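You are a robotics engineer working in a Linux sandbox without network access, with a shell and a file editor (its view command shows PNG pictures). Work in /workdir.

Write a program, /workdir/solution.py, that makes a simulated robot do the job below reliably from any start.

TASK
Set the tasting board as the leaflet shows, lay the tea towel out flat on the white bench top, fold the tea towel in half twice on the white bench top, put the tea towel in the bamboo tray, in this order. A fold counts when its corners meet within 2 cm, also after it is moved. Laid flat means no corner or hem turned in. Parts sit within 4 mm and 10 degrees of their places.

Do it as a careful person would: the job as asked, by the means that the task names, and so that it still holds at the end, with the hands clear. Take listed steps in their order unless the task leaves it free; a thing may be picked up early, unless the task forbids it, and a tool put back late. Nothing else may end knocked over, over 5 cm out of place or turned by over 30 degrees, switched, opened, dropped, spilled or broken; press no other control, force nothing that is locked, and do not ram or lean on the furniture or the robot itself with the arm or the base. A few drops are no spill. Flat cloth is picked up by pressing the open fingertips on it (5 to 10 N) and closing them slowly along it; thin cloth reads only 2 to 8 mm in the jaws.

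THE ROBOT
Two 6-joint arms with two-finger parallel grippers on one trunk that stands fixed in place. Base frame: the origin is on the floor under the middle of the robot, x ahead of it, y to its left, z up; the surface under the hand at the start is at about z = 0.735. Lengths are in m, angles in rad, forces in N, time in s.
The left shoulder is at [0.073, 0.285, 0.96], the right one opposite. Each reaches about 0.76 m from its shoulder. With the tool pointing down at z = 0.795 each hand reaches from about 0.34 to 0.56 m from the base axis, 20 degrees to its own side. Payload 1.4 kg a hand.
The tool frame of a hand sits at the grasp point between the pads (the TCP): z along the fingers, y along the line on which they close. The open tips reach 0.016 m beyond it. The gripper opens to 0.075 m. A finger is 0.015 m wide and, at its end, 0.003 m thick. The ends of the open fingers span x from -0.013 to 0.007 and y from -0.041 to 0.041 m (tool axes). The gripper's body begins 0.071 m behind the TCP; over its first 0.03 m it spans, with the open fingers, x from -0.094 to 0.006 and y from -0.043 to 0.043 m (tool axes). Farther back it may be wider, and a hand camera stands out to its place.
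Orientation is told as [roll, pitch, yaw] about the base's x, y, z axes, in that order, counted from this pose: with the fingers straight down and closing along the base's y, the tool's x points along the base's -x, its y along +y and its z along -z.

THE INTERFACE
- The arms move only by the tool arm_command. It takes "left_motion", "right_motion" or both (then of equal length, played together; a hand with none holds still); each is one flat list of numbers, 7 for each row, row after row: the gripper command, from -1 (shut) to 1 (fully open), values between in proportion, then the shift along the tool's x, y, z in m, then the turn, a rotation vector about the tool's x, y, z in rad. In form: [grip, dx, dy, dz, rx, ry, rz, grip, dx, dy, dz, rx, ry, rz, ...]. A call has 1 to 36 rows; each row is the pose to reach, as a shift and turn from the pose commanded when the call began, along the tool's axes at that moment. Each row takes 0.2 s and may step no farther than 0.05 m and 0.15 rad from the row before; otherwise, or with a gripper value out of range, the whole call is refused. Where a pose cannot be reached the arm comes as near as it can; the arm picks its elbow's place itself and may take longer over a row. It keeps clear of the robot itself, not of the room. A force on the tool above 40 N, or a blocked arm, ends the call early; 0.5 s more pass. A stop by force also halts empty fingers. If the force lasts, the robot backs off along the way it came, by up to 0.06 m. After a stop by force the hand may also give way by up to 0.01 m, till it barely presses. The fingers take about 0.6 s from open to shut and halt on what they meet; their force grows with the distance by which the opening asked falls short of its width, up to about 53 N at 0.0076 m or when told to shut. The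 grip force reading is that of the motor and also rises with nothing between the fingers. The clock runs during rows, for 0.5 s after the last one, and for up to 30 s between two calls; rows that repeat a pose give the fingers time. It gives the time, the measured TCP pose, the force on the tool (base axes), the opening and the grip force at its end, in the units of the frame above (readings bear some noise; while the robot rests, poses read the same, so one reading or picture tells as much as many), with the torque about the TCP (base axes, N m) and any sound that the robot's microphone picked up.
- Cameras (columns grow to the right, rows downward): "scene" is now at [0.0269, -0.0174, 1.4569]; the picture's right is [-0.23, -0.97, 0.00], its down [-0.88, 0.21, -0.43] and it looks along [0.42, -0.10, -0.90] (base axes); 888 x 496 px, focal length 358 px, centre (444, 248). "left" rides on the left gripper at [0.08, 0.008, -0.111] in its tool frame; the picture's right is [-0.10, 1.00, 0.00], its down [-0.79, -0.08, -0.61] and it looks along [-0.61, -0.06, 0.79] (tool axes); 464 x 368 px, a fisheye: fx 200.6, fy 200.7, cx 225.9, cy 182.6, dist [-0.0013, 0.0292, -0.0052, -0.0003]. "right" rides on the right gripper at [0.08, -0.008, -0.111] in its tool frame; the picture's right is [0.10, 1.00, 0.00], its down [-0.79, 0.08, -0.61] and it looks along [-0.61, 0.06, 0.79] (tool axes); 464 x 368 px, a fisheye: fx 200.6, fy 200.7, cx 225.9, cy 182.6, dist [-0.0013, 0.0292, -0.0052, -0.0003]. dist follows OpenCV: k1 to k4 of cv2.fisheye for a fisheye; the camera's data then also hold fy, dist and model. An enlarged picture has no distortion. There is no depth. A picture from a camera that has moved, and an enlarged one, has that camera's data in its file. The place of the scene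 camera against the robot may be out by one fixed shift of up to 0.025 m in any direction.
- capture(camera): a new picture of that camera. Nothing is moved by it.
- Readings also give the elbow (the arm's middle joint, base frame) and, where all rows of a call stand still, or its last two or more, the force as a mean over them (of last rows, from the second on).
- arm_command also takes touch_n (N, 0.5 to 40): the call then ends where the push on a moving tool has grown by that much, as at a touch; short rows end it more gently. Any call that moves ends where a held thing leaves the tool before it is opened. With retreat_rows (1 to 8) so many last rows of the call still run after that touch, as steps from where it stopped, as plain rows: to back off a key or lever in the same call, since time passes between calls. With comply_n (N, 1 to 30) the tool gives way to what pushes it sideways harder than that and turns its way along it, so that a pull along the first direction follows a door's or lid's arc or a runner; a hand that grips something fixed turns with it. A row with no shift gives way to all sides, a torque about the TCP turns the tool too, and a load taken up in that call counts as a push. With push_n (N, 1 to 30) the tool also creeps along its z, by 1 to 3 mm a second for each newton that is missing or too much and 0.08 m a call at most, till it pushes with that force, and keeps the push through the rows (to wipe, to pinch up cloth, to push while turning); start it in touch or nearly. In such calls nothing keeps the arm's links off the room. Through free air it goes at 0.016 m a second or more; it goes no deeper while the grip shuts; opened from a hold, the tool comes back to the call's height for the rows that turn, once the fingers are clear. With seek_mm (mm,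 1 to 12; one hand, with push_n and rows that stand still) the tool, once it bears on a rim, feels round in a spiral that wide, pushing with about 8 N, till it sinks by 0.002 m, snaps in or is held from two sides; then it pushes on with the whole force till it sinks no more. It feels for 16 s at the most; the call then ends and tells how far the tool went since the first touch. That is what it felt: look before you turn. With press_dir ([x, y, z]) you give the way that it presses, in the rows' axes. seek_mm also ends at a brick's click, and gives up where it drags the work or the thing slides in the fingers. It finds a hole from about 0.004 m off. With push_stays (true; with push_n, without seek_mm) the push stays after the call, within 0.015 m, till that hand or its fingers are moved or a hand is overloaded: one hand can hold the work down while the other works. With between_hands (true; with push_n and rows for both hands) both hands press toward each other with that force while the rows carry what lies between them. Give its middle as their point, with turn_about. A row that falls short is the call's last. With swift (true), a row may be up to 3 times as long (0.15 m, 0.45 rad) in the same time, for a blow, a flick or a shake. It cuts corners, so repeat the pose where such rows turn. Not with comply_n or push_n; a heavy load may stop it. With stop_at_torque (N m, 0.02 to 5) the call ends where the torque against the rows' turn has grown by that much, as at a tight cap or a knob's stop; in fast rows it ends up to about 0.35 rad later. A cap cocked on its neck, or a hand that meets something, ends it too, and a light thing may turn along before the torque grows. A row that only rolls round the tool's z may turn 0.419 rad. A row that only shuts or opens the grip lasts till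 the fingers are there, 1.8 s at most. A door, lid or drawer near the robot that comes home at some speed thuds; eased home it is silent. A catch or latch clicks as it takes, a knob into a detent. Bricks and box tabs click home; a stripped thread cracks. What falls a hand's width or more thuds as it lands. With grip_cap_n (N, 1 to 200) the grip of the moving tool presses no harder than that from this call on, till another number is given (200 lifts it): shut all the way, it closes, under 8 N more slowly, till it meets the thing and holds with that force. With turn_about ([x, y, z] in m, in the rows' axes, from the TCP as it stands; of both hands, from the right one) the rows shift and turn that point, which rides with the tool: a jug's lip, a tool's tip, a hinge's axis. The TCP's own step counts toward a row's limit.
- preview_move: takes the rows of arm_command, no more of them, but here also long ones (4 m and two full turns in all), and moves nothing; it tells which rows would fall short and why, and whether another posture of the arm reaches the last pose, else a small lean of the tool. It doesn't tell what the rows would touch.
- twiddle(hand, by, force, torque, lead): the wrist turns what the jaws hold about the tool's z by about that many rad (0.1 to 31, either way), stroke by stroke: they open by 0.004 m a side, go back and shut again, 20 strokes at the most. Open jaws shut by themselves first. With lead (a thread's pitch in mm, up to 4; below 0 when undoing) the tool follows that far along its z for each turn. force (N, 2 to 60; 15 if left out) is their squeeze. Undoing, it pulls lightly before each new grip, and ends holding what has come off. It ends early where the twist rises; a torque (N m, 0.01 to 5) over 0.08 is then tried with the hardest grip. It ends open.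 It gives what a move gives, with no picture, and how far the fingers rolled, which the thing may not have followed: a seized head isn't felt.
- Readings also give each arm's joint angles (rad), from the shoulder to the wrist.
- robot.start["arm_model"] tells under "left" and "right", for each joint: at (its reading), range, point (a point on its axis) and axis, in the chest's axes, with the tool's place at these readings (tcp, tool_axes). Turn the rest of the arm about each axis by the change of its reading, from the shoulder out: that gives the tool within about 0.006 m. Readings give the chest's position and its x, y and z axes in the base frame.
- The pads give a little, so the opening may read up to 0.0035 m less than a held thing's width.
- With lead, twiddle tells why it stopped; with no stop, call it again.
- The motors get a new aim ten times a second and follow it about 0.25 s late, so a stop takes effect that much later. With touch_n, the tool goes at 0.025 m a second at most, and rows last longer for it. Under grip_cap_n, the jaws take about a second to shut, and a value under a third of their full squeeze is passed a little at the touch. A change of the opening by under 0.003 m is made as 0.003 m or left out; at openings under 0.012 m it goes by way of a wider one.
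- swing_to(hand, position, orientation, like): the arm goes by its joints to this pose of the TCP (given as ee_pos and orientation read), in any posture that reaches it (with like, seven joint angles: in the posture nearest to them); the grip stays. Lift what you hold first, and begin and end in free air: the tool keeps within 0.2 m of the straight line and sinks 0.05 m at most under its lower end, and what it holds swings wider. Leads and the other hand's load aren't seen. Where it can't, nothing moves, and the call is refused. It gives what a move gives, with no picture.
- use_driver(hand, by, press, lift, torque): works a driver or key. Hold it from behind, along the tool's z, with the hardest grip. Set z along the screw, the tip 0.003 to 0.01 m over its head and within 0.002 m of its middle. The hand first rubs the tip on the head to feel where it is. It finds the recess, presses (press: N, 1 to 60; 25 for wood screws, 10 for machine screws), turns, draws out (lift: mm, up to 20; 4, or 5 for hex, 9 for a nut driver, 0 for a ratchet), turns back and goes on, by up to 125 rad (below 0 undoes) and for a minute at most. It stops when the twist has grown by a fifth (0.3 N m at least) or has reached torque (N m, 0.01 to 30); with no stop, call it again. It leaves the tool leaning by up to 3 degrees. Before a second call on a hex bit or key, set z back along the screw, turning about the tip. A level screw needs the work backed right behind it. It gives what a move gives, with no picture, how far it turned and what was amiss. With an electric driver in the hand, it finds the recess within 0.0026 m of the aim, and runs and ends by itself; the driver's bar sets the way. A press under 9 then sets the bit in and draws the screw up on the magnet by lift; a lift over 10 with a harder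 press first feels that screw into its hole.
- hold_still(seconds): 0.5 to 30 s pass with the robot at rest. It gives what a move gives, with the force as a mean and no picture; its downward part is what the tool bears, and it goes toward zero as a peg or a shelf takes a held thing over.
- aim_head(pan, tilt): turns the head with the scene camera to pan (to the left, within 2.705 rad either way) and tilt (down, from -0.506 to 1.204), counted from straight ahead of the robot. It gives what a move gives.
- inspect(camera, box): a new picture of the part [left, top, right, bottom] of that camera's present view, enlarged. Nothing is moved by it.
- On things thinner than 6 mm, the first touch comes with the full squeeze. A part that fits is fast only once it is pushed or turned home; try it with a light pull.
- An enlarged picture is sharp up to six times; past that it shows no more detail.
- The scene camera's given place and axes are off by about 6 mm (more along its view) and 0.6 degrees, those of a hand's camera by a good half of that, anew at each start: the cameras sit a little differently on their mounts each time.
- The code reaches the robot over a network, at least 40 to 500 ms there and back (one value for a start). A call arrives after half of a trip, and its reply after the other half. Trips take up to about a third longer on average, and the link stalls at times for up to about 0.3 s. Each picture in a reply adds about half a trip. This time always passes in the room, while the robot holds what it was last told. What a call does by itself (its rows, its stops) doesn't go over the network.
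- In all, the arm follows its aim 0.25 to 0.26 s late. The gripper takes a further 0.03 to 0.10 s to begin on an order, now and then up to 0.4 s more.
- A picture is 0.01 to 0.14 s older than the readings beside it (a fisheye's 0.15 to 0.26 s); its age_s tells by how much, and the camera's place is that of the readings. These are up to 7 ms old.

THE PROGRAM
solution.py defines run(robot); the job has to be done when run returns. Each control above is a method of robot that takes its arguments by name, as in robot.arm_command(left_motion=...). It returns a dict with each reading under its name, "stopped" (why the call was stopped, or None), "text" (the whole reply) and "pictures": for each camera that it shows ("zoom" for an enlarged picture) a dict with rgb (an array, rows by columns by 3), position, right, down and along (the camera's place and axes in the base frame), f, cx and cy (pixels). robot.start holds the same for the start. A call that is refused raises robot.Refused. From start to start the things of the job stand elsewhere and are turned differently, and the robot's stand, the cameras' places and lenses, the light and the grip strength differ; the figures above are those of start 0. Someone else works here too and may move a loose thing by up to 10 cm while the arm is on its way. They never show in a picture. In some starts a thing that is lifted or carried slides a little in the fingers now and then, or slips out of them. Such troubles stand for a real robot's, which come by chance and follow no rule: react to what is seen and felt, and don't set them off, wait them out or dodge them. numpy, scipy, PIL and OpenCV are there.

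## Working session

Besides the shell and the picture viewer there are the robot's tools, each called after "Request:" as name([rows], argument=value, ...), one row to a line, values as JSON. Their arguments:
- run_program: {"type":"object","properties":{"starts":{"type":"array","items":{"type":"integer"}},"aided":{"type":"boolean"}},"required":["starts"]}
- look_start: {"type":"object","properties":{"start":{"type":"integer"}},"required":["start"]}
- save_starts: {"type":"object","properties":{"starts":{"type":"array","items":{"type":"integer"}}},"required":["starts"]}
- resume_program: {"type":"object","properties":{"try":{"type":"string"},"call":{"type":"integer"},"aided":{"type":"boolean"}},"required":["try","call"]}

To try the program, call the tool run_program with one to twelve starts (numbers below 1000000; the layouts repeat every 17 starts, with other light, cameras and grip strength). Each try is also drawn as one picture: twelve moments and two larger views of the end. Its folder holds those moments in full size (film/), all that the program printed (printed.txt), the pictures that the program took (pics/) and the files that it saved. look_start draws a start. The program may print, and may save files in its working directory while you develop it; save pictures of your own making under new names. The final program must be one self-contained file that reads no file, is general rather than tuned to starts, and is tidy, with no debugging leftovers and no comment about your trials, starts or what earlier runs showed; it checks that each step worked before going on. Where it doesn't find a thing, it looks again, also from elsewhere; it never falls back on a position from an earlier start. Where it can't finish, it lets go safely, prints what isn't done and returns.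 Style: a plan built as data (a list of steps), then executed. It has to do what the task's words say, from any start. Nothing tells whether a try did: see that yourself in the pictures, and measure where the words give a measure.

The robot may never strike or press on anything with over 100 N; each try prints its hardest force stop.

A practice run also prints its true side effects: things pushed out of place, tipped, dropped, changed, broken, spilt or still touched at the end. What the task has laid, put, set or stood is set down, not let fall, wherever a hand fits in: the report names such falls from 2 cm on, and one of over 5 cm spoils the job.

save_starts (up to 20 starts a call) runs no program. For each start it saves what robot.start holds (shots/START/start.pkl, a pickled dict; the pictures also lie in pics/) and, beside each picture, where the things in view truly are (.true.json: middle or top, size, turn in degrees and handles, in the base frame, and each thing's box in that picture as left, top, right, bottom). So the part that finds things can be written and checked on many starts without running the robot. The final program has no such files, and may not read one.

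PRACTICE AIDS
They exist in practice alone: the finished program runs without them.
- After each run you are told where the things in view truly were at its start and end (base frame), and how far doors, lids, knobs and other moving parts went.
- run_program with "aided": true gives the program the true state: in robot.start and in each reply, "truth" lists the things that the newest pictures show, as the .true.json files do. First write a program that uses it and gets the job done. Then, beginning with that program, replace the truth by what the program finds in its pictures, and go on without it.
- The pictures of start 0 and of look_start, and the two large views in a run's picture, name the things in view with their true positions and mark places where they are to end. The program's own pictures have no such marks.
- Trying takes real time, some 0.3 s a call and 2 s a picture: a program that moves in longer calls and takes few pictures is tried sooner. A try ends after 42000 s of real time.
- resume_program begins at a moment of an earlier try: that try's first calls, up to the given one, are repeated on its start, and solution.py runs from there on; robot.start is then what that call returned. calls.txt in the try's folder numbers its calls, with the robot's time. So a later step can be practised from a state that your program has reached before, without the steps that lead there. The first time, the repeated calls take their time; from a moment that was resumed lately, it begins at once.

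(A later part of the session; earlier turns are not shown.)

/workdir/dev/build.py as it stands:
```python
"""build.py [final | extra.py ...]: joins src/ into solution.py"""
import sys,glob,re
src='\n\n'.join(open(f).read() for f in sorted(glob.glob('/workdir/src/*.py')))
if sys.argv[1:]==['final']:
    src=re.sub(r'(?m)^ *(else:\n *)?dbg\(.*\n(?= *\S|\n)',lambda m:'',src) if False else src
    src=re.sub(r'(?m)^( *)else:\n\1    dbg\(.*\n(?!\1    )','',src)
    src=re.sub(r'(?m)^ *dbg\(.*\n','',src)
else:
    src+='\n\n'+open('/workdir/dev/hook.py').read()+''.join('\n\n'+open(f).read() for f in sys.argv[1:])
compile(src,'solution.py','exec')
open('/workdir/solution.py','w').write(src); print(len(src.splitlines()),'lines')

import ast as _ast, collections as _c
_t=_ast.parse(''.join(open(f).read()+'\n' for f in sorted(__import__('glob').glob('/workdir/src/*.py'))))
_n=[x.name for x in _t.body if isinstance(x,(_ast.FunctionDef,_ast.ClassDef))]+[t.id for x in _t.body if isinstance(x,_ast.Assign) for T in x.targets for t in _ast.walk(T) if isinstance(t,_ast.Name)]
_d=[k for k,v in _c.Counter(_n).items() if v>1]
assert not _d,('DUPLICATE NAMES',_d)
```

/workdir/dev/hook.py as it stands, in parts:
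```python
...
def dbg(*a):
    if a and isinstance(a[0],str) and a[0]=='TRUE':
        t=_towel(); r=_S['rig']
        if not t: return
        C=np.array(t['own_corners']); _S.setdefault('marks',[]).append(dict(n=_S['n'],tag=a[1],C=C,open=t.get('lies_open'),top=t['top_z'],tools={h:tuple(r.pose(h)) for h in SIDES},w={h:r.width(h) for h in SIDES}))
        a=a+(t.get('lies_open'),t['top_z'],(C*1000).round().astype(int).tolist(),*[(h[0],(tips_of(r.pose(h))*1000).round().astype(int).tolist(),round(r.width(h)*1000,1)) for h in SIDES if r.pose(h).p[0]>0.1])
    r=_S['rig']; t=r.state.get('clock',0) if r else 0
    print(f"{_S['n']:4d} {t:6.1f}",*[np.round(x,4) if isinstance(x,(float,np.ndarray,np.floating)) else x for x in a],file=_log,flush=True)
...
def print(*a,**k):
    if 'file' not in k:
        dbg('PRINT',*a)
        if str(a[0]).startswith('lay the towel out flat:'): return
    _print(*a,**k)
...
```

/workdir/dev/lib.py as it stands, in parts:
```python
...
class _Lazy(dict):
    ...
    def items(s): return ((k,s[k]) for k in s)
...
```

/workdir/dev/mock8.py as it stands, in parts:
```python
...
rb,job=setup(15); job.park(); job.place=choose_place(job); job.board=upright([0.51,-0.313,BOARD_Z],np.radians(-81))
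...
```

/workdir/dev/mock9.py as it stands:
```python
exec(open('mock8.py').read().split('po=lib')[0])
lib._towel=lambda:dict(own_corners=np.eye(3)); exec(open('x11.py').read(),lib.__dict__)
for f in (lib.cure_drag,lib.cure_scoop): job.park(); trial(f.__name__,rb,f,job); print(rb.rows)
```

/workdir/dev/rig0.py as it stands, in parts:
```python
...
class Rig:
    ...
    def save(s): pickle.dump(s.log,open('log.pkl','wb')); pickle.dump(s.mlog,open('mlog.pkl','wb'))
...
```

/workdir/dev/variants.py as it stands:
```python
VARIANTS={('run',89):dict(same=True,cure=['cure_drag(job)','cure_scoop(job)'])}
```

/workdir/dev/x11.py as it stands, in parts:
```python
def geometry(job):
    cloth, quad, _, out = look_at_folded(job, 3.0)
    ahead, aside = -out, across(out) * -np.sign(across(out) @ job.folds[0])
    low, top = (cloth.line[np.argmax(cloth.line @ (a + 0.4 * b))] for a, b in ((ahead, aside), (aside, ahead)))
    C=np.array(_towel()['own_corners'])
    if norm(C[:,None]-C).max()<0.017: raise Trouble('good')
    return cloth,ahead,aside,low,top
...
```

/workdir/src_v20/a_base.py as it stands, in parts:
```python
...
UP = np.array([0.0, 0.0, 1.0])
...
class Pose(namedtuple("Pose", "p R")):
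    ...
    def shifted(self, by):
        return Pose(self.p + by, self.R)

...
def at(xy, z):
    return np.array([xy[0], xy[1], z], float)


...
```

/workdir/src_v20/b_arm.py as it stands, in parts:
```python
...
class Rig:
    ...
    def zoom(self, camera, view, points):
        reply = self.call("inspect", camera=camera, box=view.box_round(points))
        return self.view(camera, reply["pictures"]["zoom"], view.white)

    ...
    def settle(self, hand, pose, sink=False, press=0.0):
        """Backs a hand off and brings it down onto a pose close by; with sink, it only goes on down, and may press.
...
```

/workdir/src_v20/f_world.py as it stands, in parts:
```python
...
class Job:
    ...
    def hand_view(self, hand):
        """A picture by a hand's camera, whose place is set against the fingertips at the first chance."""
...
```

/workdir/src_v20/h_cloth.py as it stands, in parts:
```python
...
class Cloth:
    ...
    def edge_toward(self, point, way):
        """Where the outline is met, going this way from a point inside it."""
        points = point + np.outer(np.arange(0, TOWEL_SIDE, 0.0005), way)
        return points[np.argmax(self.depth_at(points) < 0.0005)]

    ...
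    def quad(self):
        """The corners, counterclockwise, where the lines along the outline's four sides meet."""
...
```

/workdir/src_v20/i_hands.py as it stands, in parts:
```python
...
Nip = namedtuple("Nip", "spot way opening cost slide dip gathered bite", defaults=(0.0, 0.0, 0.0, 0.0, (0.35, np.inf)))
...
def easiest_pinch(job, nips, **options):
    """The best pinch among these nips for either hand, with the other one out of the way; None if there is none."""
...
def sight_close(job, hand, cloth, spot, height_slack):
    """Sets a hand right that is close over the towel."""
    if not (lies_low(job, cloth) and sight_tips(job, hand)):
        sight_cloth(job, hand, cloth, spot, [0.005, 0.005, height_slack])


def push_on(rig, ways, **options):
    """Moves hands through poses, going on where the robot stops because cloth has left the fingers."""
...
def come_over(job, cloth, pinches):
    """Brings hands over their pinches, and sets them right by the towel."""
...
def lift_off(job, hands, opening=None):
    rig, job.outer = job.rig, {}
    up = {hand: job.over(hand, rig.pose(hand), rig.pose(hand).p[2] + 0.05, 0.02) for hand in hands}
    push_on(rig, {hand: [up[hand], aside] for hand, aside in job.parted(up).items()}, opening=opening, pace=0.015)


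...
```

```bash
cd /workdir/dev; cat skew.py | head -30; timeout 60 python3 skew4.py 069 070 071 072 073 074 075 076 077 078 079 080 081 082 2>&1 | tail -70 | cut -c1-210; sed -n '1,/def top_layer/p' ../src/h_cloth.py
```

```text
import pickle,glob,sys,numpy as np
n=np.linalg.norm
def folds(pats):
  for p in sorted(sum((glob.glob(f'/workdir/runs/{r}_*/marks.pkl') for r in pats),[])):
    M=pickle.load(open(p,'rb'))
    for i,m in enumerate(M):
        if m['tag']!='gathered': continue
        seq={'pressed':M[i-1],'gathered':m}
        for x in M[i+1:]:
            if x['tag'] in seq: break
            seq[x['tag']]=x
            if x['tag']=='look': break
        if 'laid' in seq and 'look' in seq: yield p.split('/')[-2],seq
if __name__=='__main__':
  for name,q in folds(sys.argv[1:]):
    C=q['pressed']['C']; T={h:np.array(q['pressed']['tools'][h][0]) for h in('left','right')}; mid=(T['left']+T['right'])/2
    hem=min(T,key=lambda h:n(T[h][:2]-C.mean(0)[:2])); cr='left' if hem=='right' else 'right'
    def frame(m):
        u=np.array(m['tools'][hem][0])-np.array(m['tools'][cr][0]); u[2]=0; u/=n(u); v=np.array([u[1],-u[0],0]); return u,v*np.sign(v[0])
    u,v=frame(q['pressed']); far=np.argsort(C@v)[2:]; near=np.argsort(C@v)[:2]
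    out=f"{name[:3]} {name[-3:]} {q['gathered']['n']:5d} hem {hem[0]} w {q['shut']['w'][cr]*1e3:.1f} {q['shut']['w'][hem]*1e3:.1f}"
    for tag in('gathered','shut'):
        D=(q[tag]['C']-C)*1e3; out+=f" | {tag[0]} far {D[far].mean(0)@v:4.0f},{D[far].mean(0)@u:4.0f} near {D[near].mean(0)@v:4.0f},{D[near].mean(0)@u:4.0f}"
    for tag in('hung','ready','laid','look'):
        u,v=frame(q[tag if tag!='look' else 'laid']); D=(q[tag]['C'][far].mean(0)-q[tag]['C'][near].mean(0))*1e3
        out+=f" | {tag[:4]} {D@u:4.0f} {-D[2] if tag in('hung','ready') else D@v:4.0f}"
    C=q['look']['C']; print(out,' max %.0f'%(n(C[:,None]-C,axis=2).max()*1e3))
  8 069 250    59    78 l w 3.8 3.2 top 26 28 15 | g  26  26  28  32 | s  35  34  27  30 | hung   2   0   4   9 | la  -3,  6   3,  2   3,  1 | lo  -3,  5   2,  3   3,  2
 11 081 278  1999  2018 l w 4.3 3.2 top 32 32 14 | g  28  28  31  32 | s  37  35  28  30 | hung   1   0  -1   4 | la  -2,  4  -0,  4  -1,  2 | lo  -1,  4  -0,  5   0,  2
 12 072 264  2874  2893 r w 4.5 3.0 top 32 32 22 | g  28  29  31  32 | s  31  32  30  30 | hung  -2   0   4   0 | la   1, -5   9, -4   3, -3 | lo   1, -5   8, -3   3, -3
 13 072 262  1189  1208 l w 4.6 2.4 top 31 31 22 | g  27  30  33  34 | s  29  32  36  37 | hung   4   0  -1   3 | la  -8, 10  -1, 10  -2,  7 | lo  -8, 10  -1, 10  -2,  7
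 13 081 277   801   820 l w 3.6 2.7 top 30 31 28 | g  32  30  32  32 | s  34  32  36  36 | hung   1   0   2   6 | la  -9,  7   2,  7   3,  1 | lo  -9,  7   2,  8   3,  4
 13 070 250    52    71 l w 4.3 2.7 top 30 31 21 | g  30  30  23  25 | s  33  32  30  32 | hung   0   0   1   4 | la  -9, 10   0,  8   1,  6 | lo  -9, 10   0,  8   2,  6
 14 081 284  1783  1802 l w 4.6 2.9 top 28 31 20 | g  30  31  32  34 | s  34  35  34  36 | hung   3   0   2   4 | la  -5, 12   1,  7  -0,  6 | lo  -5, 12   1,  7   1,  7
 14 072 266  1734  1753 r w 4.8 3.1 top 30 33 29 | g  36  34  18  22 | s  37  35  17  21 | hung   7   0  -2   4 | la  -2, 10  -5, 13  -4, 12 | lo  -2, 10  -5, 13  -4, 12
 15 072 270  2534  2553 l w 3.8 2.6 top 34 33 16 | g  30  31  32  32 | s  32  33  30  30 | hung   7   0   1   5 | la  -1, 14   5, 12   8,  9 | lo  -2, 15   4, 13   7,  9
 16 081 277  1759  1778 r w 5.0 4.8 top 29 31 21 | g  31  30  33  34 | s  33  33  36  37 | hung   0   0  -1   4 | la  -5,  7  -7,  9 -13,  5 | lo  -5,  7  -7, 10 -13,  6
 16 072 264  1214  1233 l w 3.9 3.0 top 28 29 25 | g  35  34  27  29 | s  39  35  31  34 | hung   3   0   5  20 | la  -6,  8  -3,  7  -3, -8 | lo  -6,  9  -2,  8  -1, -6
 16 072 267  2113  2132 l w 4.6 1.8 top 31 32 23 | g  30  30  30  32 | s  34  34  28  32 | hung   5   0   1  10 | la  -1,  8  12,  7   9, -1 | lo   0,  9  13,  7  11, -1
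 17 081 275  1055  1074 l w 3.8 2.9 top 30 32 27 | g  40  39  25  24 | s  46  48  26  25 | hung -10   0  -2  -3 | la   2,-15  -0, -2  -2, -3 | lo   3,-15   1, -2  -1, -3
 19 072 262   699   720 l w 3.8 5.3 top 28 30 18 | g  28  29  23  26 | s  33  35  28  36 | hung   3   0  12  16 | la  -6, 12   8,  7   5, -1 | lo  -7, 12   7,  7   6, -1
 21 081 285   775   794 r w 3.9 3.4 top 30 31 27 | g  29  28  29  32 | s  31  31  33  37 | hung   5   0   2  13 | la  -6,  8   6,  1   7, -7 | lo  -7,  7   7,  2   6, -5
 21 072 264  1959  1978 r w 4.2 3.3 top 29 32 16 | g  30  31  33  34 | s  31  31  30  32 | hung   2   0   5   7 | la  -6,  3 -12,  4 -14,  5 | lo  -6,  4 -11,  6 -13,  6
 22 081 276  1064  1083 l w 4.1 3.0 top 30 33 24 | g  31  30  31  32 | s  40  38  32  48 | hung   6   0   1  27 | la  -3,  9  -4, 10  10, -7 | lo  -3,  9  -4, 10  10, -7
 24 072 269   868   887 r w 3.9 3.6 top 30 33 25 | g  32  32  32  34 | s  38  37  35  56 | hung   4   0   3  20 | la  -4, 10   4,  7  13,-13 | lo  -4, 10   1, 10  10, -9
 24 072 271  1433  1452 r w 5.0 3.1 top 29 31 22 | g  32  32  32  34 | s  34  35  33  36 | hung   8   0   2   8 | la -14, 13  -1,  9   4,  6 | lo -12, 16   1,  9   5,  4
 24 072 273  2496  2515 l w 3.7 2.9 top 31 32 20 | g  34  33  27  28 | s  41  41  31  38 | hung  10   0   3  18 | la   7,  9   2, 11  16, -8 | lo   7, 10   2, 12  16, -7
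 24 081 277  1304  1323 l w 4.0 2.9 top 29 32 23 | g  29  27  37  38 | s  32  30  39  57 | hung   2   0  -2  15 | la   9,  4   6,  9  18,-12 | lo   9,  4   6, 10  19,-11
 26 081 286  1514  1533 l w 4.0 2.9 top 31 32 17 | g  32  32  31  27 | s  45  47  35  30 | hung  21   0   5   8 | la -11, 24  -6, 22  -9, 18 | lo -11, 23  -6, 21  -8, 18
 26 081 282  1348  1367 r w 4.8 3.2 top 29 30 28 | g  31  30  29  29 | s  38  37  36  39 | hung   5   0   8  28 | la  -6, 11   1,  6   8,-13 | lo  -5, 11   1,  7   7,-11
 27 072 266  2807  2826 l w 4.2 2.8 top 29 30 21 | g  26  26  33  34 | s  33  32  34  48 | hung   4   0   3  18 | la  -0,  7  -4,  7  13,-10 | lo  -1,  7  -5,  8  14,-10
 28 072 270  1098  1117 r w 3.5 2.6 top 29 32 24 | g  26  26  26  29 | s  31  31  32  36 | hung   1   0 -13   2 | la -10,  9  -7, 25  -0, 11 | lo -10,  9  -7, 26  -1, 12
 30 081 284  1186  1205 l w 4.2 2.9 top 30 31 28 | g  28  29  32  32 | s  36  34  42  42 | hung   6   0   2  26 | la  -5, 11  -0, 12  12,-13 | lo  -5, 10  -0, 11  13,-12
 30 072 265   897   916 r w 3.9 5.3 top 29 32 19 | g  32  31  33  34 | s  37  36  36  39 | hung  16   0  15  20 | la -17, 23  -0,  9  -0,  5 | lo -18, 23  -0,  9   1,  6
 30 072 270   635   654 r w 4.2 4.2 top 31 33 27 | g  30  30  28  29 | s  36  35  33  48 | hung   3   0   0  18 | la  -3,  8  -5, 11  14,-12 | lo  -3, 10  -4, 13  10,-14
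 31 081 282   671   690 l w 3.6 4.2 top 30 32 29 | g  25  22  37  40 | s  30  25  41  57 | hung  -4   0 -16   7 | la  -7,  5 -14, 21   4, -5 | lo  -8,  5 -15, 20   3, -4
 31 072 267  1128  1147 l w 4.4 3.0 top 26 29 23 | g  29  29  33  32 | s  38  38  26  27 | hung   3   0 -13   2 | la  -1,  7 -25, 20  -6,  7 | lo   1,  8 -20, 24  -4,  7
 33 081 274  1021  1040 l w 3.9 3.0 top 25 28 29 | g  27  27  26  29 | s  34  34  21  24 | hung   1   0 -14   0 | la  -5, 17 -12, 30   0, 15 | lo  -6, 16 -11, 30   0, 14
 38 081 285  1752  1771 r w 5.3 3.2 top 28 31 21 | g  22  22  34  36 | s  27  26  39  50 | hung   0   0   7  24 | la  -2,  8  13, -5  25,-21 | lo  -1,  8  14, -5  24,-21
 39 081 286   860   879 r w 4.2 2.0 top 30 32 29 | g  34  34  30  30 | s  35  35  35  40 | hung  10   0   2  39 | la   2, 14  -8, 12  15,-21 | lo   2, 13  -8, 11  14,-21
 39 081 274  1693  1712 l w 3.9 2.1 top 30 32 31 | g  29  29  31  32 | s  34  33  39  40 | hung   1   0   0  28 | la   4, 13   3,  9  22,-20 | lo   3, 13   3,  8  24,-21
 41 081 276  2249  2268 r w 4.1 1.8 top 31 32 36 | g  28  26  33  34 | s  35  32  43  45 | hung   5   0  -1  34 | la  -2,  7  -7,  9  11,-27 | lo  -2,  7  -8,  8  11,-28
 42 081 283  1408  1427 r w 3.8 2.7 top 30 31 17 | g  25  26  35  36 | s  26  27  33  34 | hung   4   0  31  36 | la  -6,  3  22,-25  22,-25 | lo  -7,  3  21,-26  23,-27
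 45 081 281  1768  1787 r w 4.1 2.9 top 31 34 26 | g  26  21  33  32 | s  34  27  38  38 | hung   7   0 -10  -3 | la -43, 16 -20, 28 -17, 24 | lo -43, 15 -19, 26 -16, 22
 49 081 283   773   792 l w 4.2 2.7 top 31 31 21 | g  26  25  31  38 | s  26  25  37  39 | hung -16   0   1  23 | la  24,-14  15, -2  43,-24 | lo  23,-14  15, -2  42,-25
 52 072 272  2942  2961 l w 3.8 2.9 top 28 31 27 | g  28  28  33  34 | s  36  30  34  35 | hung  26   0  16  22 | la -33, 38 -11, 22 -11, 16 | lo -34, 38  -9, 19  -5,  2
 53 081 281   975   994 l w 4.6 2.2 top 29 32 29 | g  29  32  28  31 | s  32  37  35  38 | hung -32   0  -7   2 | la  16,-51  16,-19  22,-34 | lo  15,-51  16,-20  20,-35
 59 072 266  1055  1074 r w 4.2 4.5 top 28 32 30 | g  34  33  34  38 | s  44  42  42  53 | hung  36   0  -6  14 | la -46, 37 -25, 57 -21, 35 | lo -38, 41 -15, 56 -14, 35
# ---------------------------------------------------------------- seeing the towel

TOWEL_SIDE = 0.292
SQUARE = np.array([[-1, -1], [1, -1], [1, 1], [-1, 1]])  # near right, far right, far left, near left

# Where the towel falls short of lying flat: the point that it should reach, the way out to there, by how much it falls
# short of its square, and at a corner how much of its tip is missing.
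Gap = namedtuple("Gap", "point way size cut")
# A point of the towel's outline, the directions of its two legs, and how much it looks like a corner of the hem.
Corner = namedtuple("Corner", "point back ahead trust index")


def cloth_points(view, bench):
    """The places on the bench that the towel covers in a picture by the scene camera."""
    chart = Chart(WORK_MIDDLE, 0.75, 0.004)
    mask = (chart.draw(view, is_cloth(view)) > 0.5) & (beyond_edge(bench, BENCH_HALF, chart.points) < 0.02)
    found = blobs(closed(opened(mask, 1), 3), 0.003 / chart.cell ** 2)
    if not found:
        raise Unseen("the tea towel isn't in view")
    return chart.points[found[0]]


def fit_line(points):
    """The middle of points, the direction of their line from the first to the last, and their spread about it."""
    middle = points.mean(0)
    _, spread, axes = np.linalg.svd(points - middle, full_matrices=False)
    return middle, axes[0] * np.sign(axes[0] @ (points[-1] - points[0])), spread[1] / math.sqrt(len(points))


def cross(a, b):
    return a[..., 0] * b[..., 1] - a[..., 1] * b[..., 0]


class Cloth:
    """The towel in an enlarged picture, drawn from above. line: its outline, counterclockwise, 1 mm a step."""

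    def __init__(self, view, points, z=BENCH_Z + 0.001):
        low, high = points.min(0), points.max(0)
        self.chart = chart = Chart((low + high) / 2, (high - low).max() / 2 + 0.04, 0.001, z)
        teal = chart.draw(view, np.maximum(view.teal, 0))
        self.mask = ndimage.binary_fill_holes(blobs(teal > 0.4 * np.median(teal[opened(teal > 0.05, 2)]), 100)[0])
        self.eye = view.pose.p
        self.shade = np.log(chart.draw(view, view.light) + 0.02)
        self.depth = ndimage.distance_transform_edt(self.mask).astype(np.float32) * chart.cell
        self.area = self.mask.sum() * chart.cell ** 2
        self.middle = chart.points[self.mask].mean(0)[:2]
        line = ndimage.gaussian_filter1d(chart.place(outline(self.mask)), 1.2, axis=0, mode="wrap")
        if cv2.contourArea(line.astype(np.float32), True) < 0:
            line = line[::-1]
        run = np.concatenate([[0], np.cumsum(norm(np.roll(line, -1, 0) - line))])
        steps = np.arange(0, run[-1], 0.001)
        self.line = np.stack([np.interp(steps, run[:-1], column, period=run[-1]) for column in line.T], 1)

    def inset(self, point, depth):
        """The nearest place to a point that lies so far inside the outline."""
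        places = self.chart.points[np.abs(self.depth - depth) < self.chart.cell][:, :2]
        return places[np.argmin(norm(places - point))]

    def core(self, depth):
        """The middle, or the nearest place to it that lies so far inside the outline."""
        if self.depth_at(self.middle) > depth:
            return self.middle
        return self.inset(self.middle, min(depth, 0.9 * self.depth.max()))

    def depth_at(self, points):
        return self.chart.read(self.depth, points)

    def edge_toward(self, point, way):
        """Where the outline is met, going this way from a point inside it."""
        points = point + np.outer(np.arange(0, TOWEL_SIDE, 0.0005), way)
        return points[np.argmax(self.depth_at(points) < 0.0005)]

    def stretch(self, first, last):
        """The outline's points from one index to another."""
        return self.line[np.arange(first, last, 1 if last > first else -1) % len(self.line)]

    def turns(self, leg, spacing):
        """The indices at which the outline turns sharply outward, between legs of so many steps."""
        back, ahead = (unit(np.roll(self.line, k, 0) - self.line) for k in (leg, -leg))
        angles = np.arctan2(cross(ahead, back), np.sum(ahead * back, 1)) % (2 * np.pi)
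        return np.flatnonzero((angles == ndimage.minimum_filter1d(angles, spacing, mode="wrap")) & (angles < 2.5))

    def corners(self):
        return [max((self.corner_at(index, *legs) for legs in itertools.permutations((30, 30, 12), 2)),
                    key=lambda c: c.trust)
                for index in self.turns(10, 25)]

    def corner_at(self, index, behind, before):
        """A hem's corner is square and sharp, has straight legs and lies flat, so that it is evenly lit."""
        a, back, bent_a = fit_line(self.stretch(index - 3, index - behind))
        b, ahead, bent_b = fit_line(self.stretch(index + 3, index + before))
        tip = self.line[index]
        angle = math.atan2(cross(ahead, back), ahead @ back)
        meeting = a + back * cross(b - a, ahead) / cross(back, ahead) if 0.3 < angle < 2.6 else tip + 0.01
        wedge = np.linspace(0.25e-3, 1e-3, 8)
        shade = self.chart.read(self.shade, tip + wedge[:, None, None] * behind * back + wedge[:, None] * before * ahead)
        flaws = np.array([(angle - np.pi / 2) / 0.2, (bent_a + bent_b) / 0.0014, norm(meeting - tip) / 0.003,
                          shade.std() / 0.06, float(behind != before)])
        return Corner(meeting if norm(meeting - tip) < 0.004 else tip, back, ahead, 1 / (1 + flaws @ flaws / 2), index)

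    def bow(self, a, b):
        """How far the outline from one corner on to another strays from the straight line between them."""
        points = self.stretch(a.index, a.index + (b.index - a.index) % len(self.line))
        return np.abs(cross(points - a.point, unit(b.point - a.point))).max()

    def edge_near(self, point, reach):
        """The outline round a point, with that point as its origin."""
        along = lifted(unit(np.roll(self.line, -3, 0) - np.roll(self.line, 3, 0)), 0.0)
        edge = Edge(lifted(self.line - point[:2], 0.0), along, np.cross(along, UP), "teal", 0.03)
        return part_of(edge, (norm(edge.points) < reach) & (np.arange(len(along)) % 3 == 0))

    def box(self):
        """The smallest rectangle round the outline: its corners, counterclockwise."""
        corners = cv2.boxPoints(cv2.minAreaRect(self.line.astype(np.float32))).astype(float)
        return corners if cv2.contourArea(corners.astype(np.float32), True) > 0 else corners[::-1]

    def quad(self):
        """The corners, counterclockwise, where the lines along the outline's four sides meet."""
        box, lines = self.box(), []
        for a, b in zip(box, np.roll(box, -1, 0)):
            share, inset = (self.line - a) @ (b - a) / norm(b - a) ** 2, cross(unit(b - a), self.line - a)
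            points = self.line[(np.abs(share - 0.5) < 0.38) & (inset < 0.03)].astype(np.float32)
            fit = cv2.fitLine(points, cv2.DIST_L1, 0, 1e-5, 1e-4)[:, 0] if len(points) > 20 else [*unit(b - a), *a]
            lines.append(np.reshape(fit, (2, 2)).astype(float))
        return np.array([p + u * cross(q - p, v) / cross(u, v) for (u, p), (v, q) in zip(np.roll(lines, 1, 0), lines)])

    def square(self, yaw, turned_in=None):
        """The corners that the towel would have if it lay flat, in the order of SQUARE for a heading near yaw.

        turned_in is the number of a side whose hem is known to be turned in."""
        points, box = self.line[::5], self.box()
        yaw += wrap(4 * (bearing(box[1] - box[0]) - yaw)) / 4

        def corners(values):
            turn, shear = yaw + 5 * values[2], 3 * values[3]
            return values[:2] + TOWEL_SIDE / 2 * SQUARE @ [heading(turn + shear), heading(turn + np.pi / 2 - shear)]

        def cost(values):
            outside = -insets(corners(values), points)
            touch = np.exp(-(outside.max(0) / 0.004) ** 2) * (outside.argmax(0) != turned_in)
            return (np.clip(outside.max(0) / 0.004 - 0.5, 0, 3) ** 2 - touch).mean() + (values[3] / 0.05) ** 2

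        starts = [np.append(box[np.argmax(box @ offset)] - offset, [0, 0]) for offset in corners(np.zeros(4))]
        fits = [minimize(cost, start, method="Nelder-Mead", options={
            "initial_simplex": start + 0.005 * np.eye(5, 4), "xatol": 2e-4, "fatol": 1e-3}) for start in starts]
        return corners(min(fits, key=lambda fit: fit.fun).x)

    def gaps(self, square):
        """The gaps at the four corners of a square, then at three stretches of each of its sides."""
        gaps, sides = [], unit(np.roll(square, -1, 0) - square)
        for point, before, after in zip(square, np.roll(sides, 1, 0), sides):
            nearest, axes = self.line[np.argmin(norm(self.line - point))], np.array([before, -after])
            tip = np.linalg.solve(axes, (self.line[norm(self.line - nearest) < 0.03] @ axes.T).max(0))
            way = unit(tip - nearest + 0.012 * unit(before - after))
            gaps.append(Gap(tip, way, self.shortfalls([point])[0], self.misses([tip])[0]))
        for middle, side in zip(middles_of(square), sides):
            for point in middle + np.outer([-0.075, 0.0, 0.075], side):
                size = np.median(self.shortfalls(point + np.outer(np.linspace(-0.04, 0.04, 9), side)))
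                gaps.append(Gap(point, -across(side), size, 0.0))
        return gaps

    def top_layer(self):
```

```bash
cd /workdir; for d in runs/07[3-9]_* runs/080_* runs/082_* runs/085_*; do echo "$d: $(grep -h -o "VARIANTS=.*" $d/solution.py | head -1 | cut -c1-400)"; head -c 500 $d/printed.txt | head -4; done
```

```text
runs/073_start270: 
stop 646 the right hand's way is out of reach
{'g': 28} gath 25,25,22,23 w27.8,28.2 z0.0 | eased 25,25,22,23 w27.8,28.5 z-0.3 | shut 37,36,31,45 w4.8,4.5 z-0.3 | t 16,0,5,-21 r -46,12,28,6 z 1,1,1,3 => 74
real 134 clock 878.7 calls 21
runs/074_start270: 
{'g': 20, 'lift': 6} gath 29,29,27,29 w18.9,19.2 z0.0 | eased 27,26,28,29 w18.9,18.9 z4.7 | shut 34,31,32,42 w3.8,4.8 z6.3 | t 1,5,11,-17 r -3,1,3,0 z 1,3,4,7 => 27
real 70 clock 858.9 calls 15
runs/075_start270: 
{'g': 20, 'lift': 5, 'off': -3} moved -2.9 | gath 29,30,28,29 w18.2,18.9 z0.0 | eased 22,23,26,26 w21.1,18.6 z4.8 | shut 29,27,26,26 w3.5,2.9 z4.8 | t -7,-4,22,-11 r -2,2,-2,2 z 3,6,1,6 => 33
real 112 clock 866.2 calls 20
runs/076_start270: 
{'g': 16, 'lift': 4, 'open': 66} moved -1.3 | gath 31,31,24,25 w15.0,14.7 z-0.2 | eased 28,28,24,25 w14.7,14.7 z4.1 | shut 30,29,22,25 w3.5,2.9 z4.3 | t -8,-5,26,-13 r -1,2,-3,2 z 3,5,1,6 => 39
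real 145 clock 871.9 calls 20
runs/077_start270: 
77 seq 0,1,0,-1 w70.7,15.0 z-0.1 | gath 30,30,27,29 w18.9,20.8 z-0.2 | eased 28,29,26,27 w18.9,18.2 z4.6 | shut 34,31,28,44 w3.8,2.9 z5.0
real 37 clock 844.8 calls 8
runs/078_start270: 
78 moved -3.1 | gath 29,29,26,27 w19.8,19.2 z-2.5 | eased 25,26,28,30 w19.5,18.9 z4.3 | shut 29,27,37,50 w3.8,4.8 z4.9
real 54 clock 853.9 calls 12
runs/079_start270: 
79 moved -5.7 | gath 28,29,27,29 w19.2,20.2 z-2.8 | eased 24,25,27,29 w18.6,19.8 z4.7 | shut 25,25,27,31 w3.5,2.9 z4.5
real 50 clock 851.4 calls 12
runs/080_start270: 
80 moved -3.2 | gath 28,28,28,29 w19.2,19.2 z1.4 | eased 20,20,27,28 w18.9,19.5 z5.7 | shut 29,27,24,29 w3.5,2.9 z6.9
real 64 clock 857.0 calls 12
runs/082_start237: 
look the bench over: the scene camera sees the bench too nearly edge-on to work by
look the bench over: the scene camera sees the bench too nearly edge-on to work by
look the bench over: the scene camera sees the bench too nearly edge-on to work by
Not done: look the bench over; put the teapot in its place; put the lid in its place; put the cup 1 in its place; put the cup 2 in its place; put the cup 3 in its place; lay the towel out flat; pull the towel square; fold the towel in half; press the runs/085_start270: 
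Traceback (most recent call last):
  File "solution.py", line 3203, in run
    try: globals().get('main',_run)(robot)
         ~~~~~~~~~~~~~~~~~~~~~~~~~~^^^^^^^
```

```bash
cd /workdir; ls runs/089_start270/pics | grep png | tr '\n' ' '; python3 - <<'E'
from PIL import Image
import glob
f=sorted(glob.glob('runs/089_start270/pics/*right.png'))+sorted(glob.glob('runs/088_start270/pics/*right.png'))
z=sorted(glob.glob('runs/089_start270/pics/*zoom.png'))[-1:]
f=(f+z)[:6]; print(f)
W=696;H=552
out=Image.new('RGB',(3*W,2*H))
for k,n in enumerate(f):
    i=Image.open(n).convert('RGB'); s=W/i.size[0]; out.paste(i.resize((W,int(i.size[1]*s)),Image.LANCZOS),((k%3)*W,(k//3)*H))
out.save('pics/a.png')
E
```

```text
697_zoom.png 711_scene.png 712_zoom.png 713_scene.png 714_zoom.png 715_zoom.png 720_right.png 723_zoom.png 725_right.png 727_zoom.png 729_right.png 731_zoom.png 733_right.png 736_zoom.png 738_right.png 740_zoom.png 742_right.png 744_zoom.png 746_right.png 749_zoom.png 751_zoom.png 753_zoom.png 755_zoom.png 757_zoom.png 759_right.png 765_scene.png 766_zoom.png 767_zoom.png 771_right.png 774_right.png 781_right.png 786_scene.png 787_zoom.png 788_zoom.png ['runs/089_start270/pics/720_right.png', 'runs/089_start270/pics/725_right.png', 'runs/089_start270/pics/729_right.png', 'runs/089_start270/pics/733_right.png', 'runs/089_start270/pics/738_right.png', 'runs/089_start270/pics/742_right.png']
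```

View /workdir/pics/a.png

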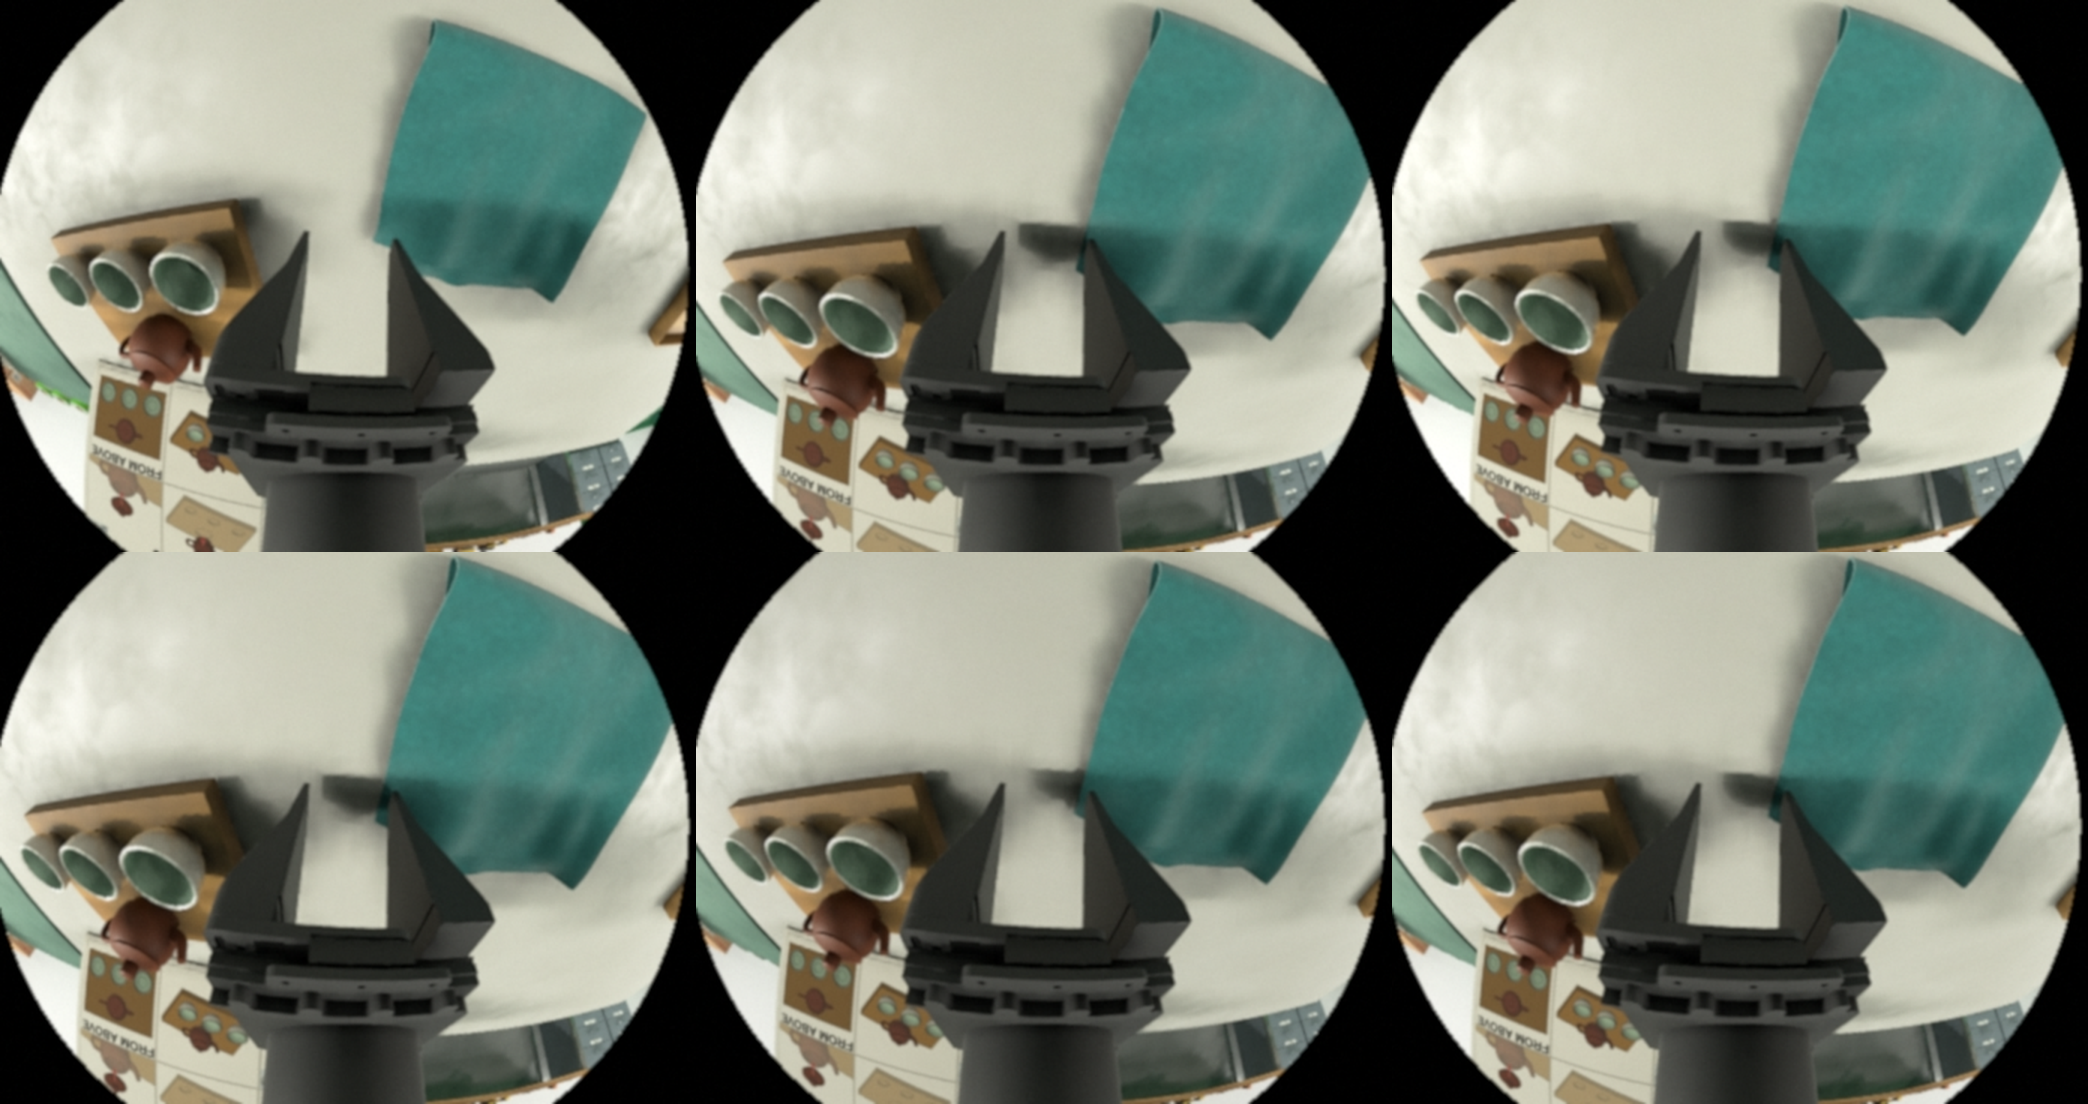

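```bash
cd /workdir; python3 - <<'E'
from PIL import Image
f=['runs/089_start270/pics/%s.png'%n for n in ('771_right','774_right','781_right','697_zoom')]
W=928;H=736
out=Image.new('RGB',(2*W,2*H))
for k,n in enumerate(f):
    i=Image.open(n).convert('RGB'); s=W/i.size[0]; out.paste(i.resize((W,int(i.size[1]*s)),Image.LANCZOS),((k%2)*W,(k//2)*H))
out.save('pics/a.png')
E
```

```text
(no output)
```

View /workdir/pics/a.png

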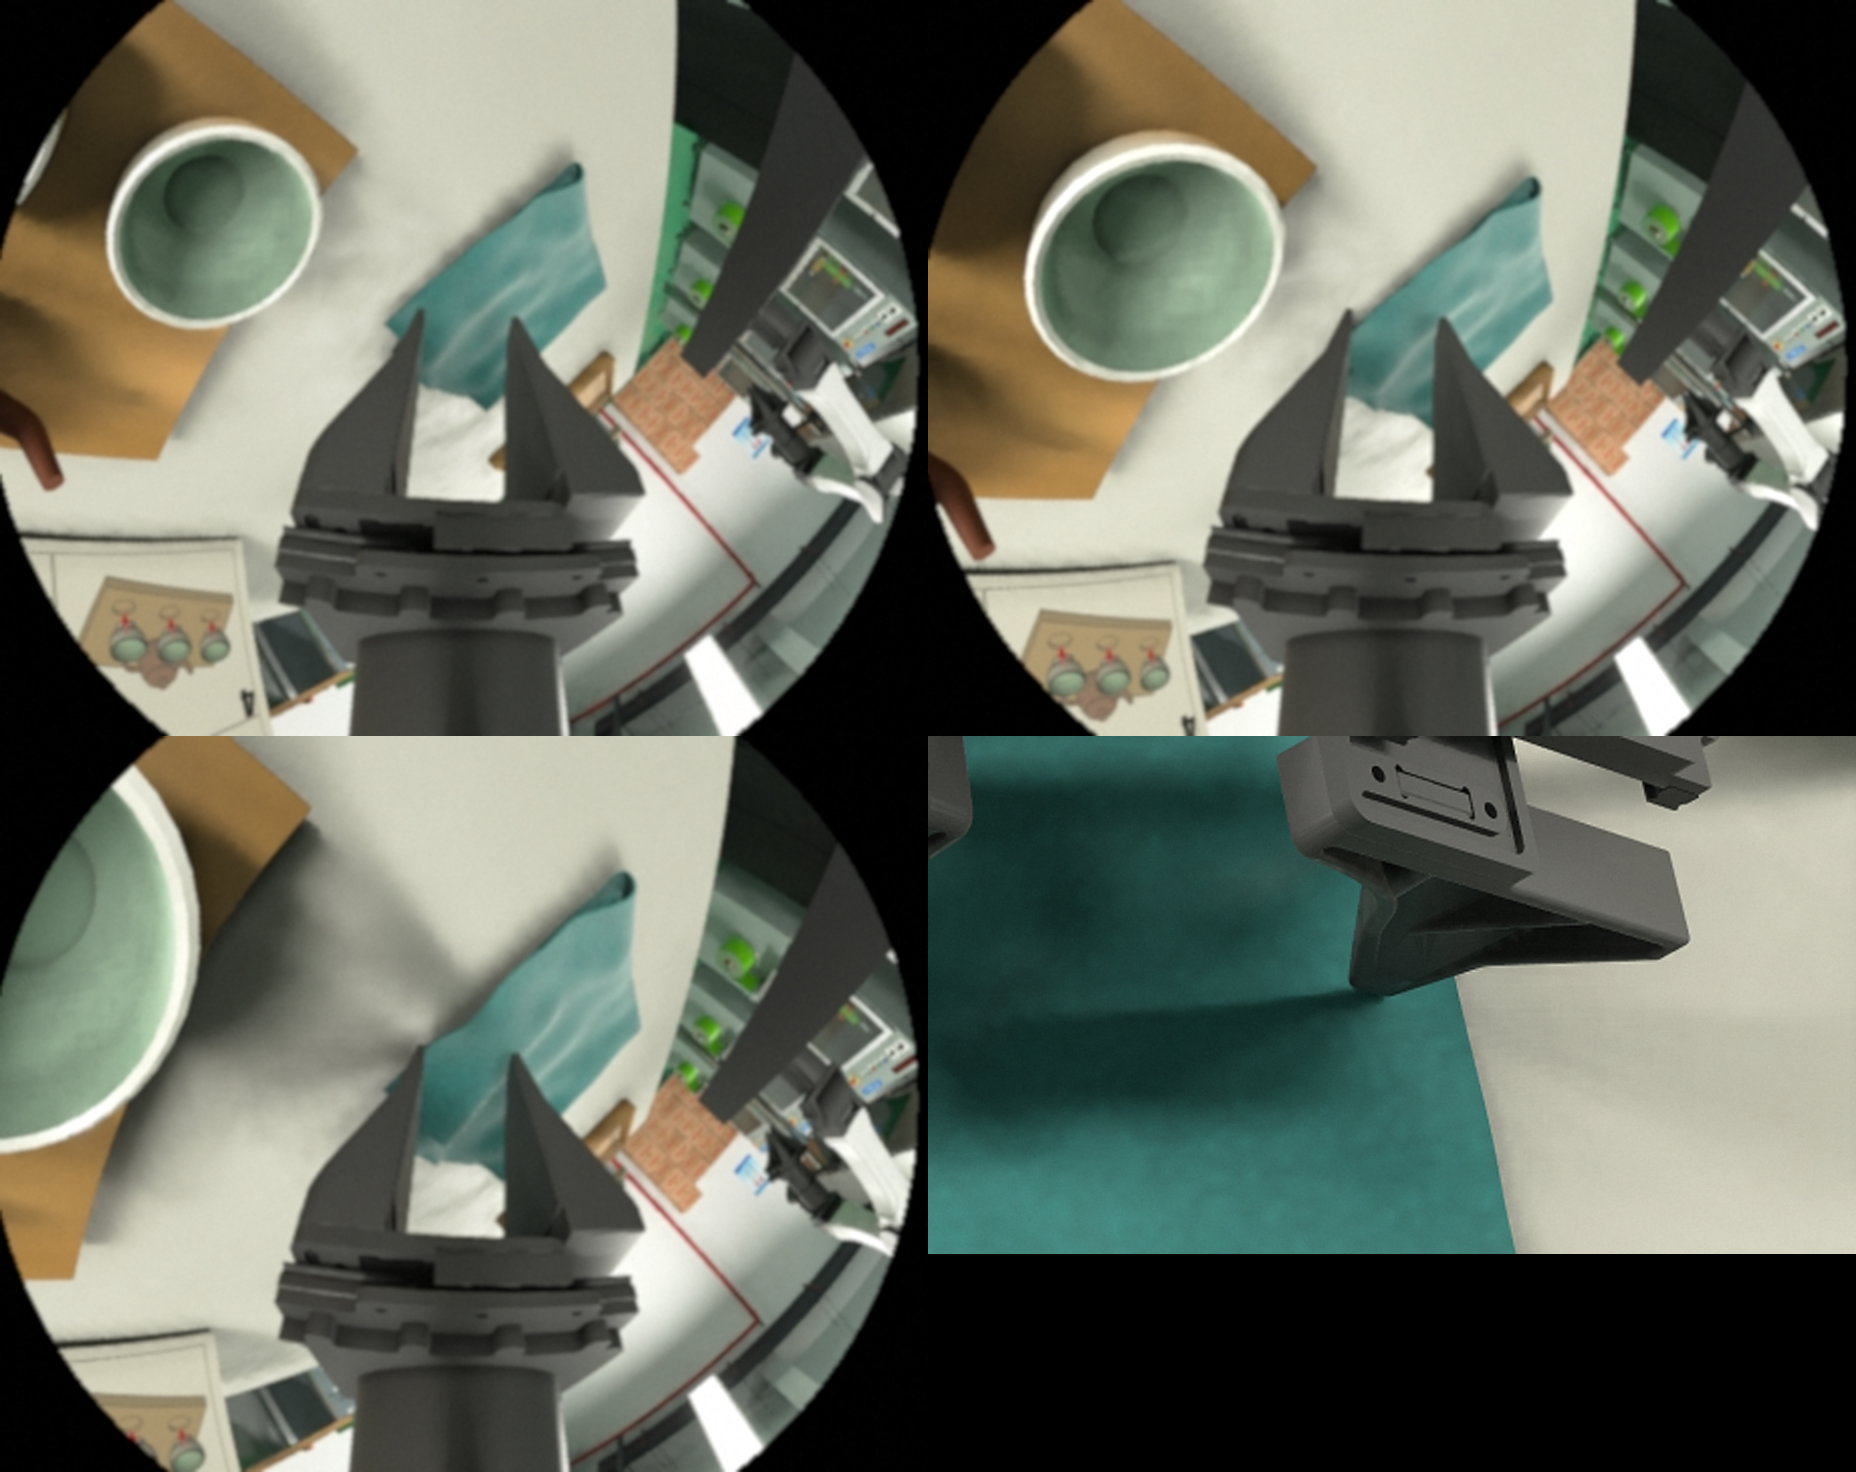

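```bash
cd /workdir/dev; cat >> x11.py <<'E'
def cure_roll(job,to=0.013,inset=0.022):
    cloth,ahead,aside,low,top=geometry(job); rig=job.rig; quad=cloth.quad()
    edge=cloth.edge_toward(quad[np.argmax(quad@(aside-ahead))]-inset*aside+0.03*ahead,-ahead)
    nip=Nip(edge+to*ahead,aside,0.03)
    (hand,each),=easiest_pinch(job,[nip]).items(); come_over(job,cloth,{hand:each}); dbg('ROLL',hand,edge,ahead,each.tool.R[:,2])
    above=each.tool.shifted(at(-0.026*ahead,0.026)); push_on(rig,{hand:[above]},pace=0.012); sight_close(job,hand,cloth,nip.spot,0.002); rig.settle(hand,above); dbg('TRUE','above')
    push_on(rig,{hand:[each.tool.shifted(0.002*UP)]},pace=0.004,then_press=7.0); dbg('TRUE','flat'); job.hand_view(hand)
    lift_off(job,[hand]); job.hand_view(hand)
E
echo "VARIANTS={('run',90):dict(same=True,cure=['cure_roll(job)','cure_roll(job,0.02)','cure_flap(job)'])}" > variants.py
python3 build.py x10.py x11.py; sed -i 's/(lib.cure_drag,lib.cure_scoop)/(lib.cure_roll,)/' mock9.py; timeout 100 python3 mock9.py 2>&1 | tail -20 | cut -c1-200
```

```text
3342 lines
cure_roll 48
```

Request:
resume_program(try="072_start270", call=641, aided=true)

```text
start 270: the program ran to its end; ended at 944 s after 71 calls; force stops 0; side effects: none; picture: runs/090_start270/film.png
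truly, at the start (base frame, m): tasting board middle [0.502, -0.309, 0.743], turned -81.0 degrees; clay teapot middle [0.351, -0.274, 0.759], turned -94.0 degrees; teapot lid middle [0.484, -0.516, 0.748], turned 110.0 degrees; tasting cup middle [0.357, -0.09, 0.752], turned 56.0 degrees; tasting cup middle [0.262, -0.293, 0.752], turned -41.0 degrees; tasting cup middle [0.343, -0.388, 0.752], turned -80.0 degrees; tea towel middle [0.411, 0.036, 0.751], its own corners [[0.429, 0.148, 0.737], [0.376, 0.063, 0.736], [0.457, -0.059, 0.736], [0.489, 0.076, 0.742]], 25% lying open; white bench top top [0.57, -0.01, 0.735], turned -90.0 degrees; bamboo tray top [0.41, 0.325, 0.739], turned -90.0 degrees; bamboo tray middle [0.41, 0.325, 0.746], turned -90.0 degrees; leaflet middle [0.754, -0.287, 0.868], turned -89.0 degrees
truly, at the end (base frame, m): tasting board middle [0.502, -0.309, 0.743], turned -81.0 degrees; clay teapot middle [0.537, -0.305, 0.769], turned -81.0 degrees; teapot lid middle [0.537, -0.302, 0.799], turned 130.0 degrees; tasting cup middle [0.471, -0.38, 0.762], turned -15.0 degrees; tasting cup middle [0.462, -0.313, 0.762], turned 169.0 degrees; tasting cup middle [0.452, -0.249, 0.762], turned -32.0 degrees; tea towel middle [0.384, -0.051, 0.739], its own corners [[0.443, -0.125, 0.743], [0.457, -0.115, 0.74], [0.455, -0.115, 0.739], [0.448, -0.119, 0.738]], 27% lying open; white bench top top [0.57, -0.01, 0.735], turned -90.0 degrees; bamboo tray top [0.41, 0.325, 0.739], turned -90.0 degrees
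shut 35,34,33,49 w4.5,3.8 z2.1
laid 0,2 -4,6 -3,9 14,-15 z 3,4,5,3 => 30
 look 42,-80 -3,7 -2,9 13,-18 z 3,4,5,5 => 32
 above 42,-80 -3,7 -2,9 13,-18 z 3,4,5,5 => 32
 flat 42,-80 -3,7 -2,9 13,-18 z 3,4,5,5 => 32
 look 42,-80 -3,7 -2,9 13,-18 z 3,4,5,5 => 32
 above 42,-80 -3,7 -2,9 13,-18 z 3,4,5,5 => 32
 flat 41,-78 -3,7 -2,9 13,-17 z 3,4,5,5 => 31
 look 41,-78 -3,7 -2,9 13,-17 z 3,4,5,5 => 31
 above 41,-78 -3,7 -2,9 13,-17 z 3,4,5,5 => 31
 half 41,-78 -3,7 -3,10 11,-12 z 3,4,5,6 => 27
 flat 39,-77 -3,7 -2,9 5,-5 z 3,4,5,8 => 17
end 39,-77 -3,7 -2,9 5,-5 z 3,4,5,8 => 17
real 179 clock 943.4 calls 68
```

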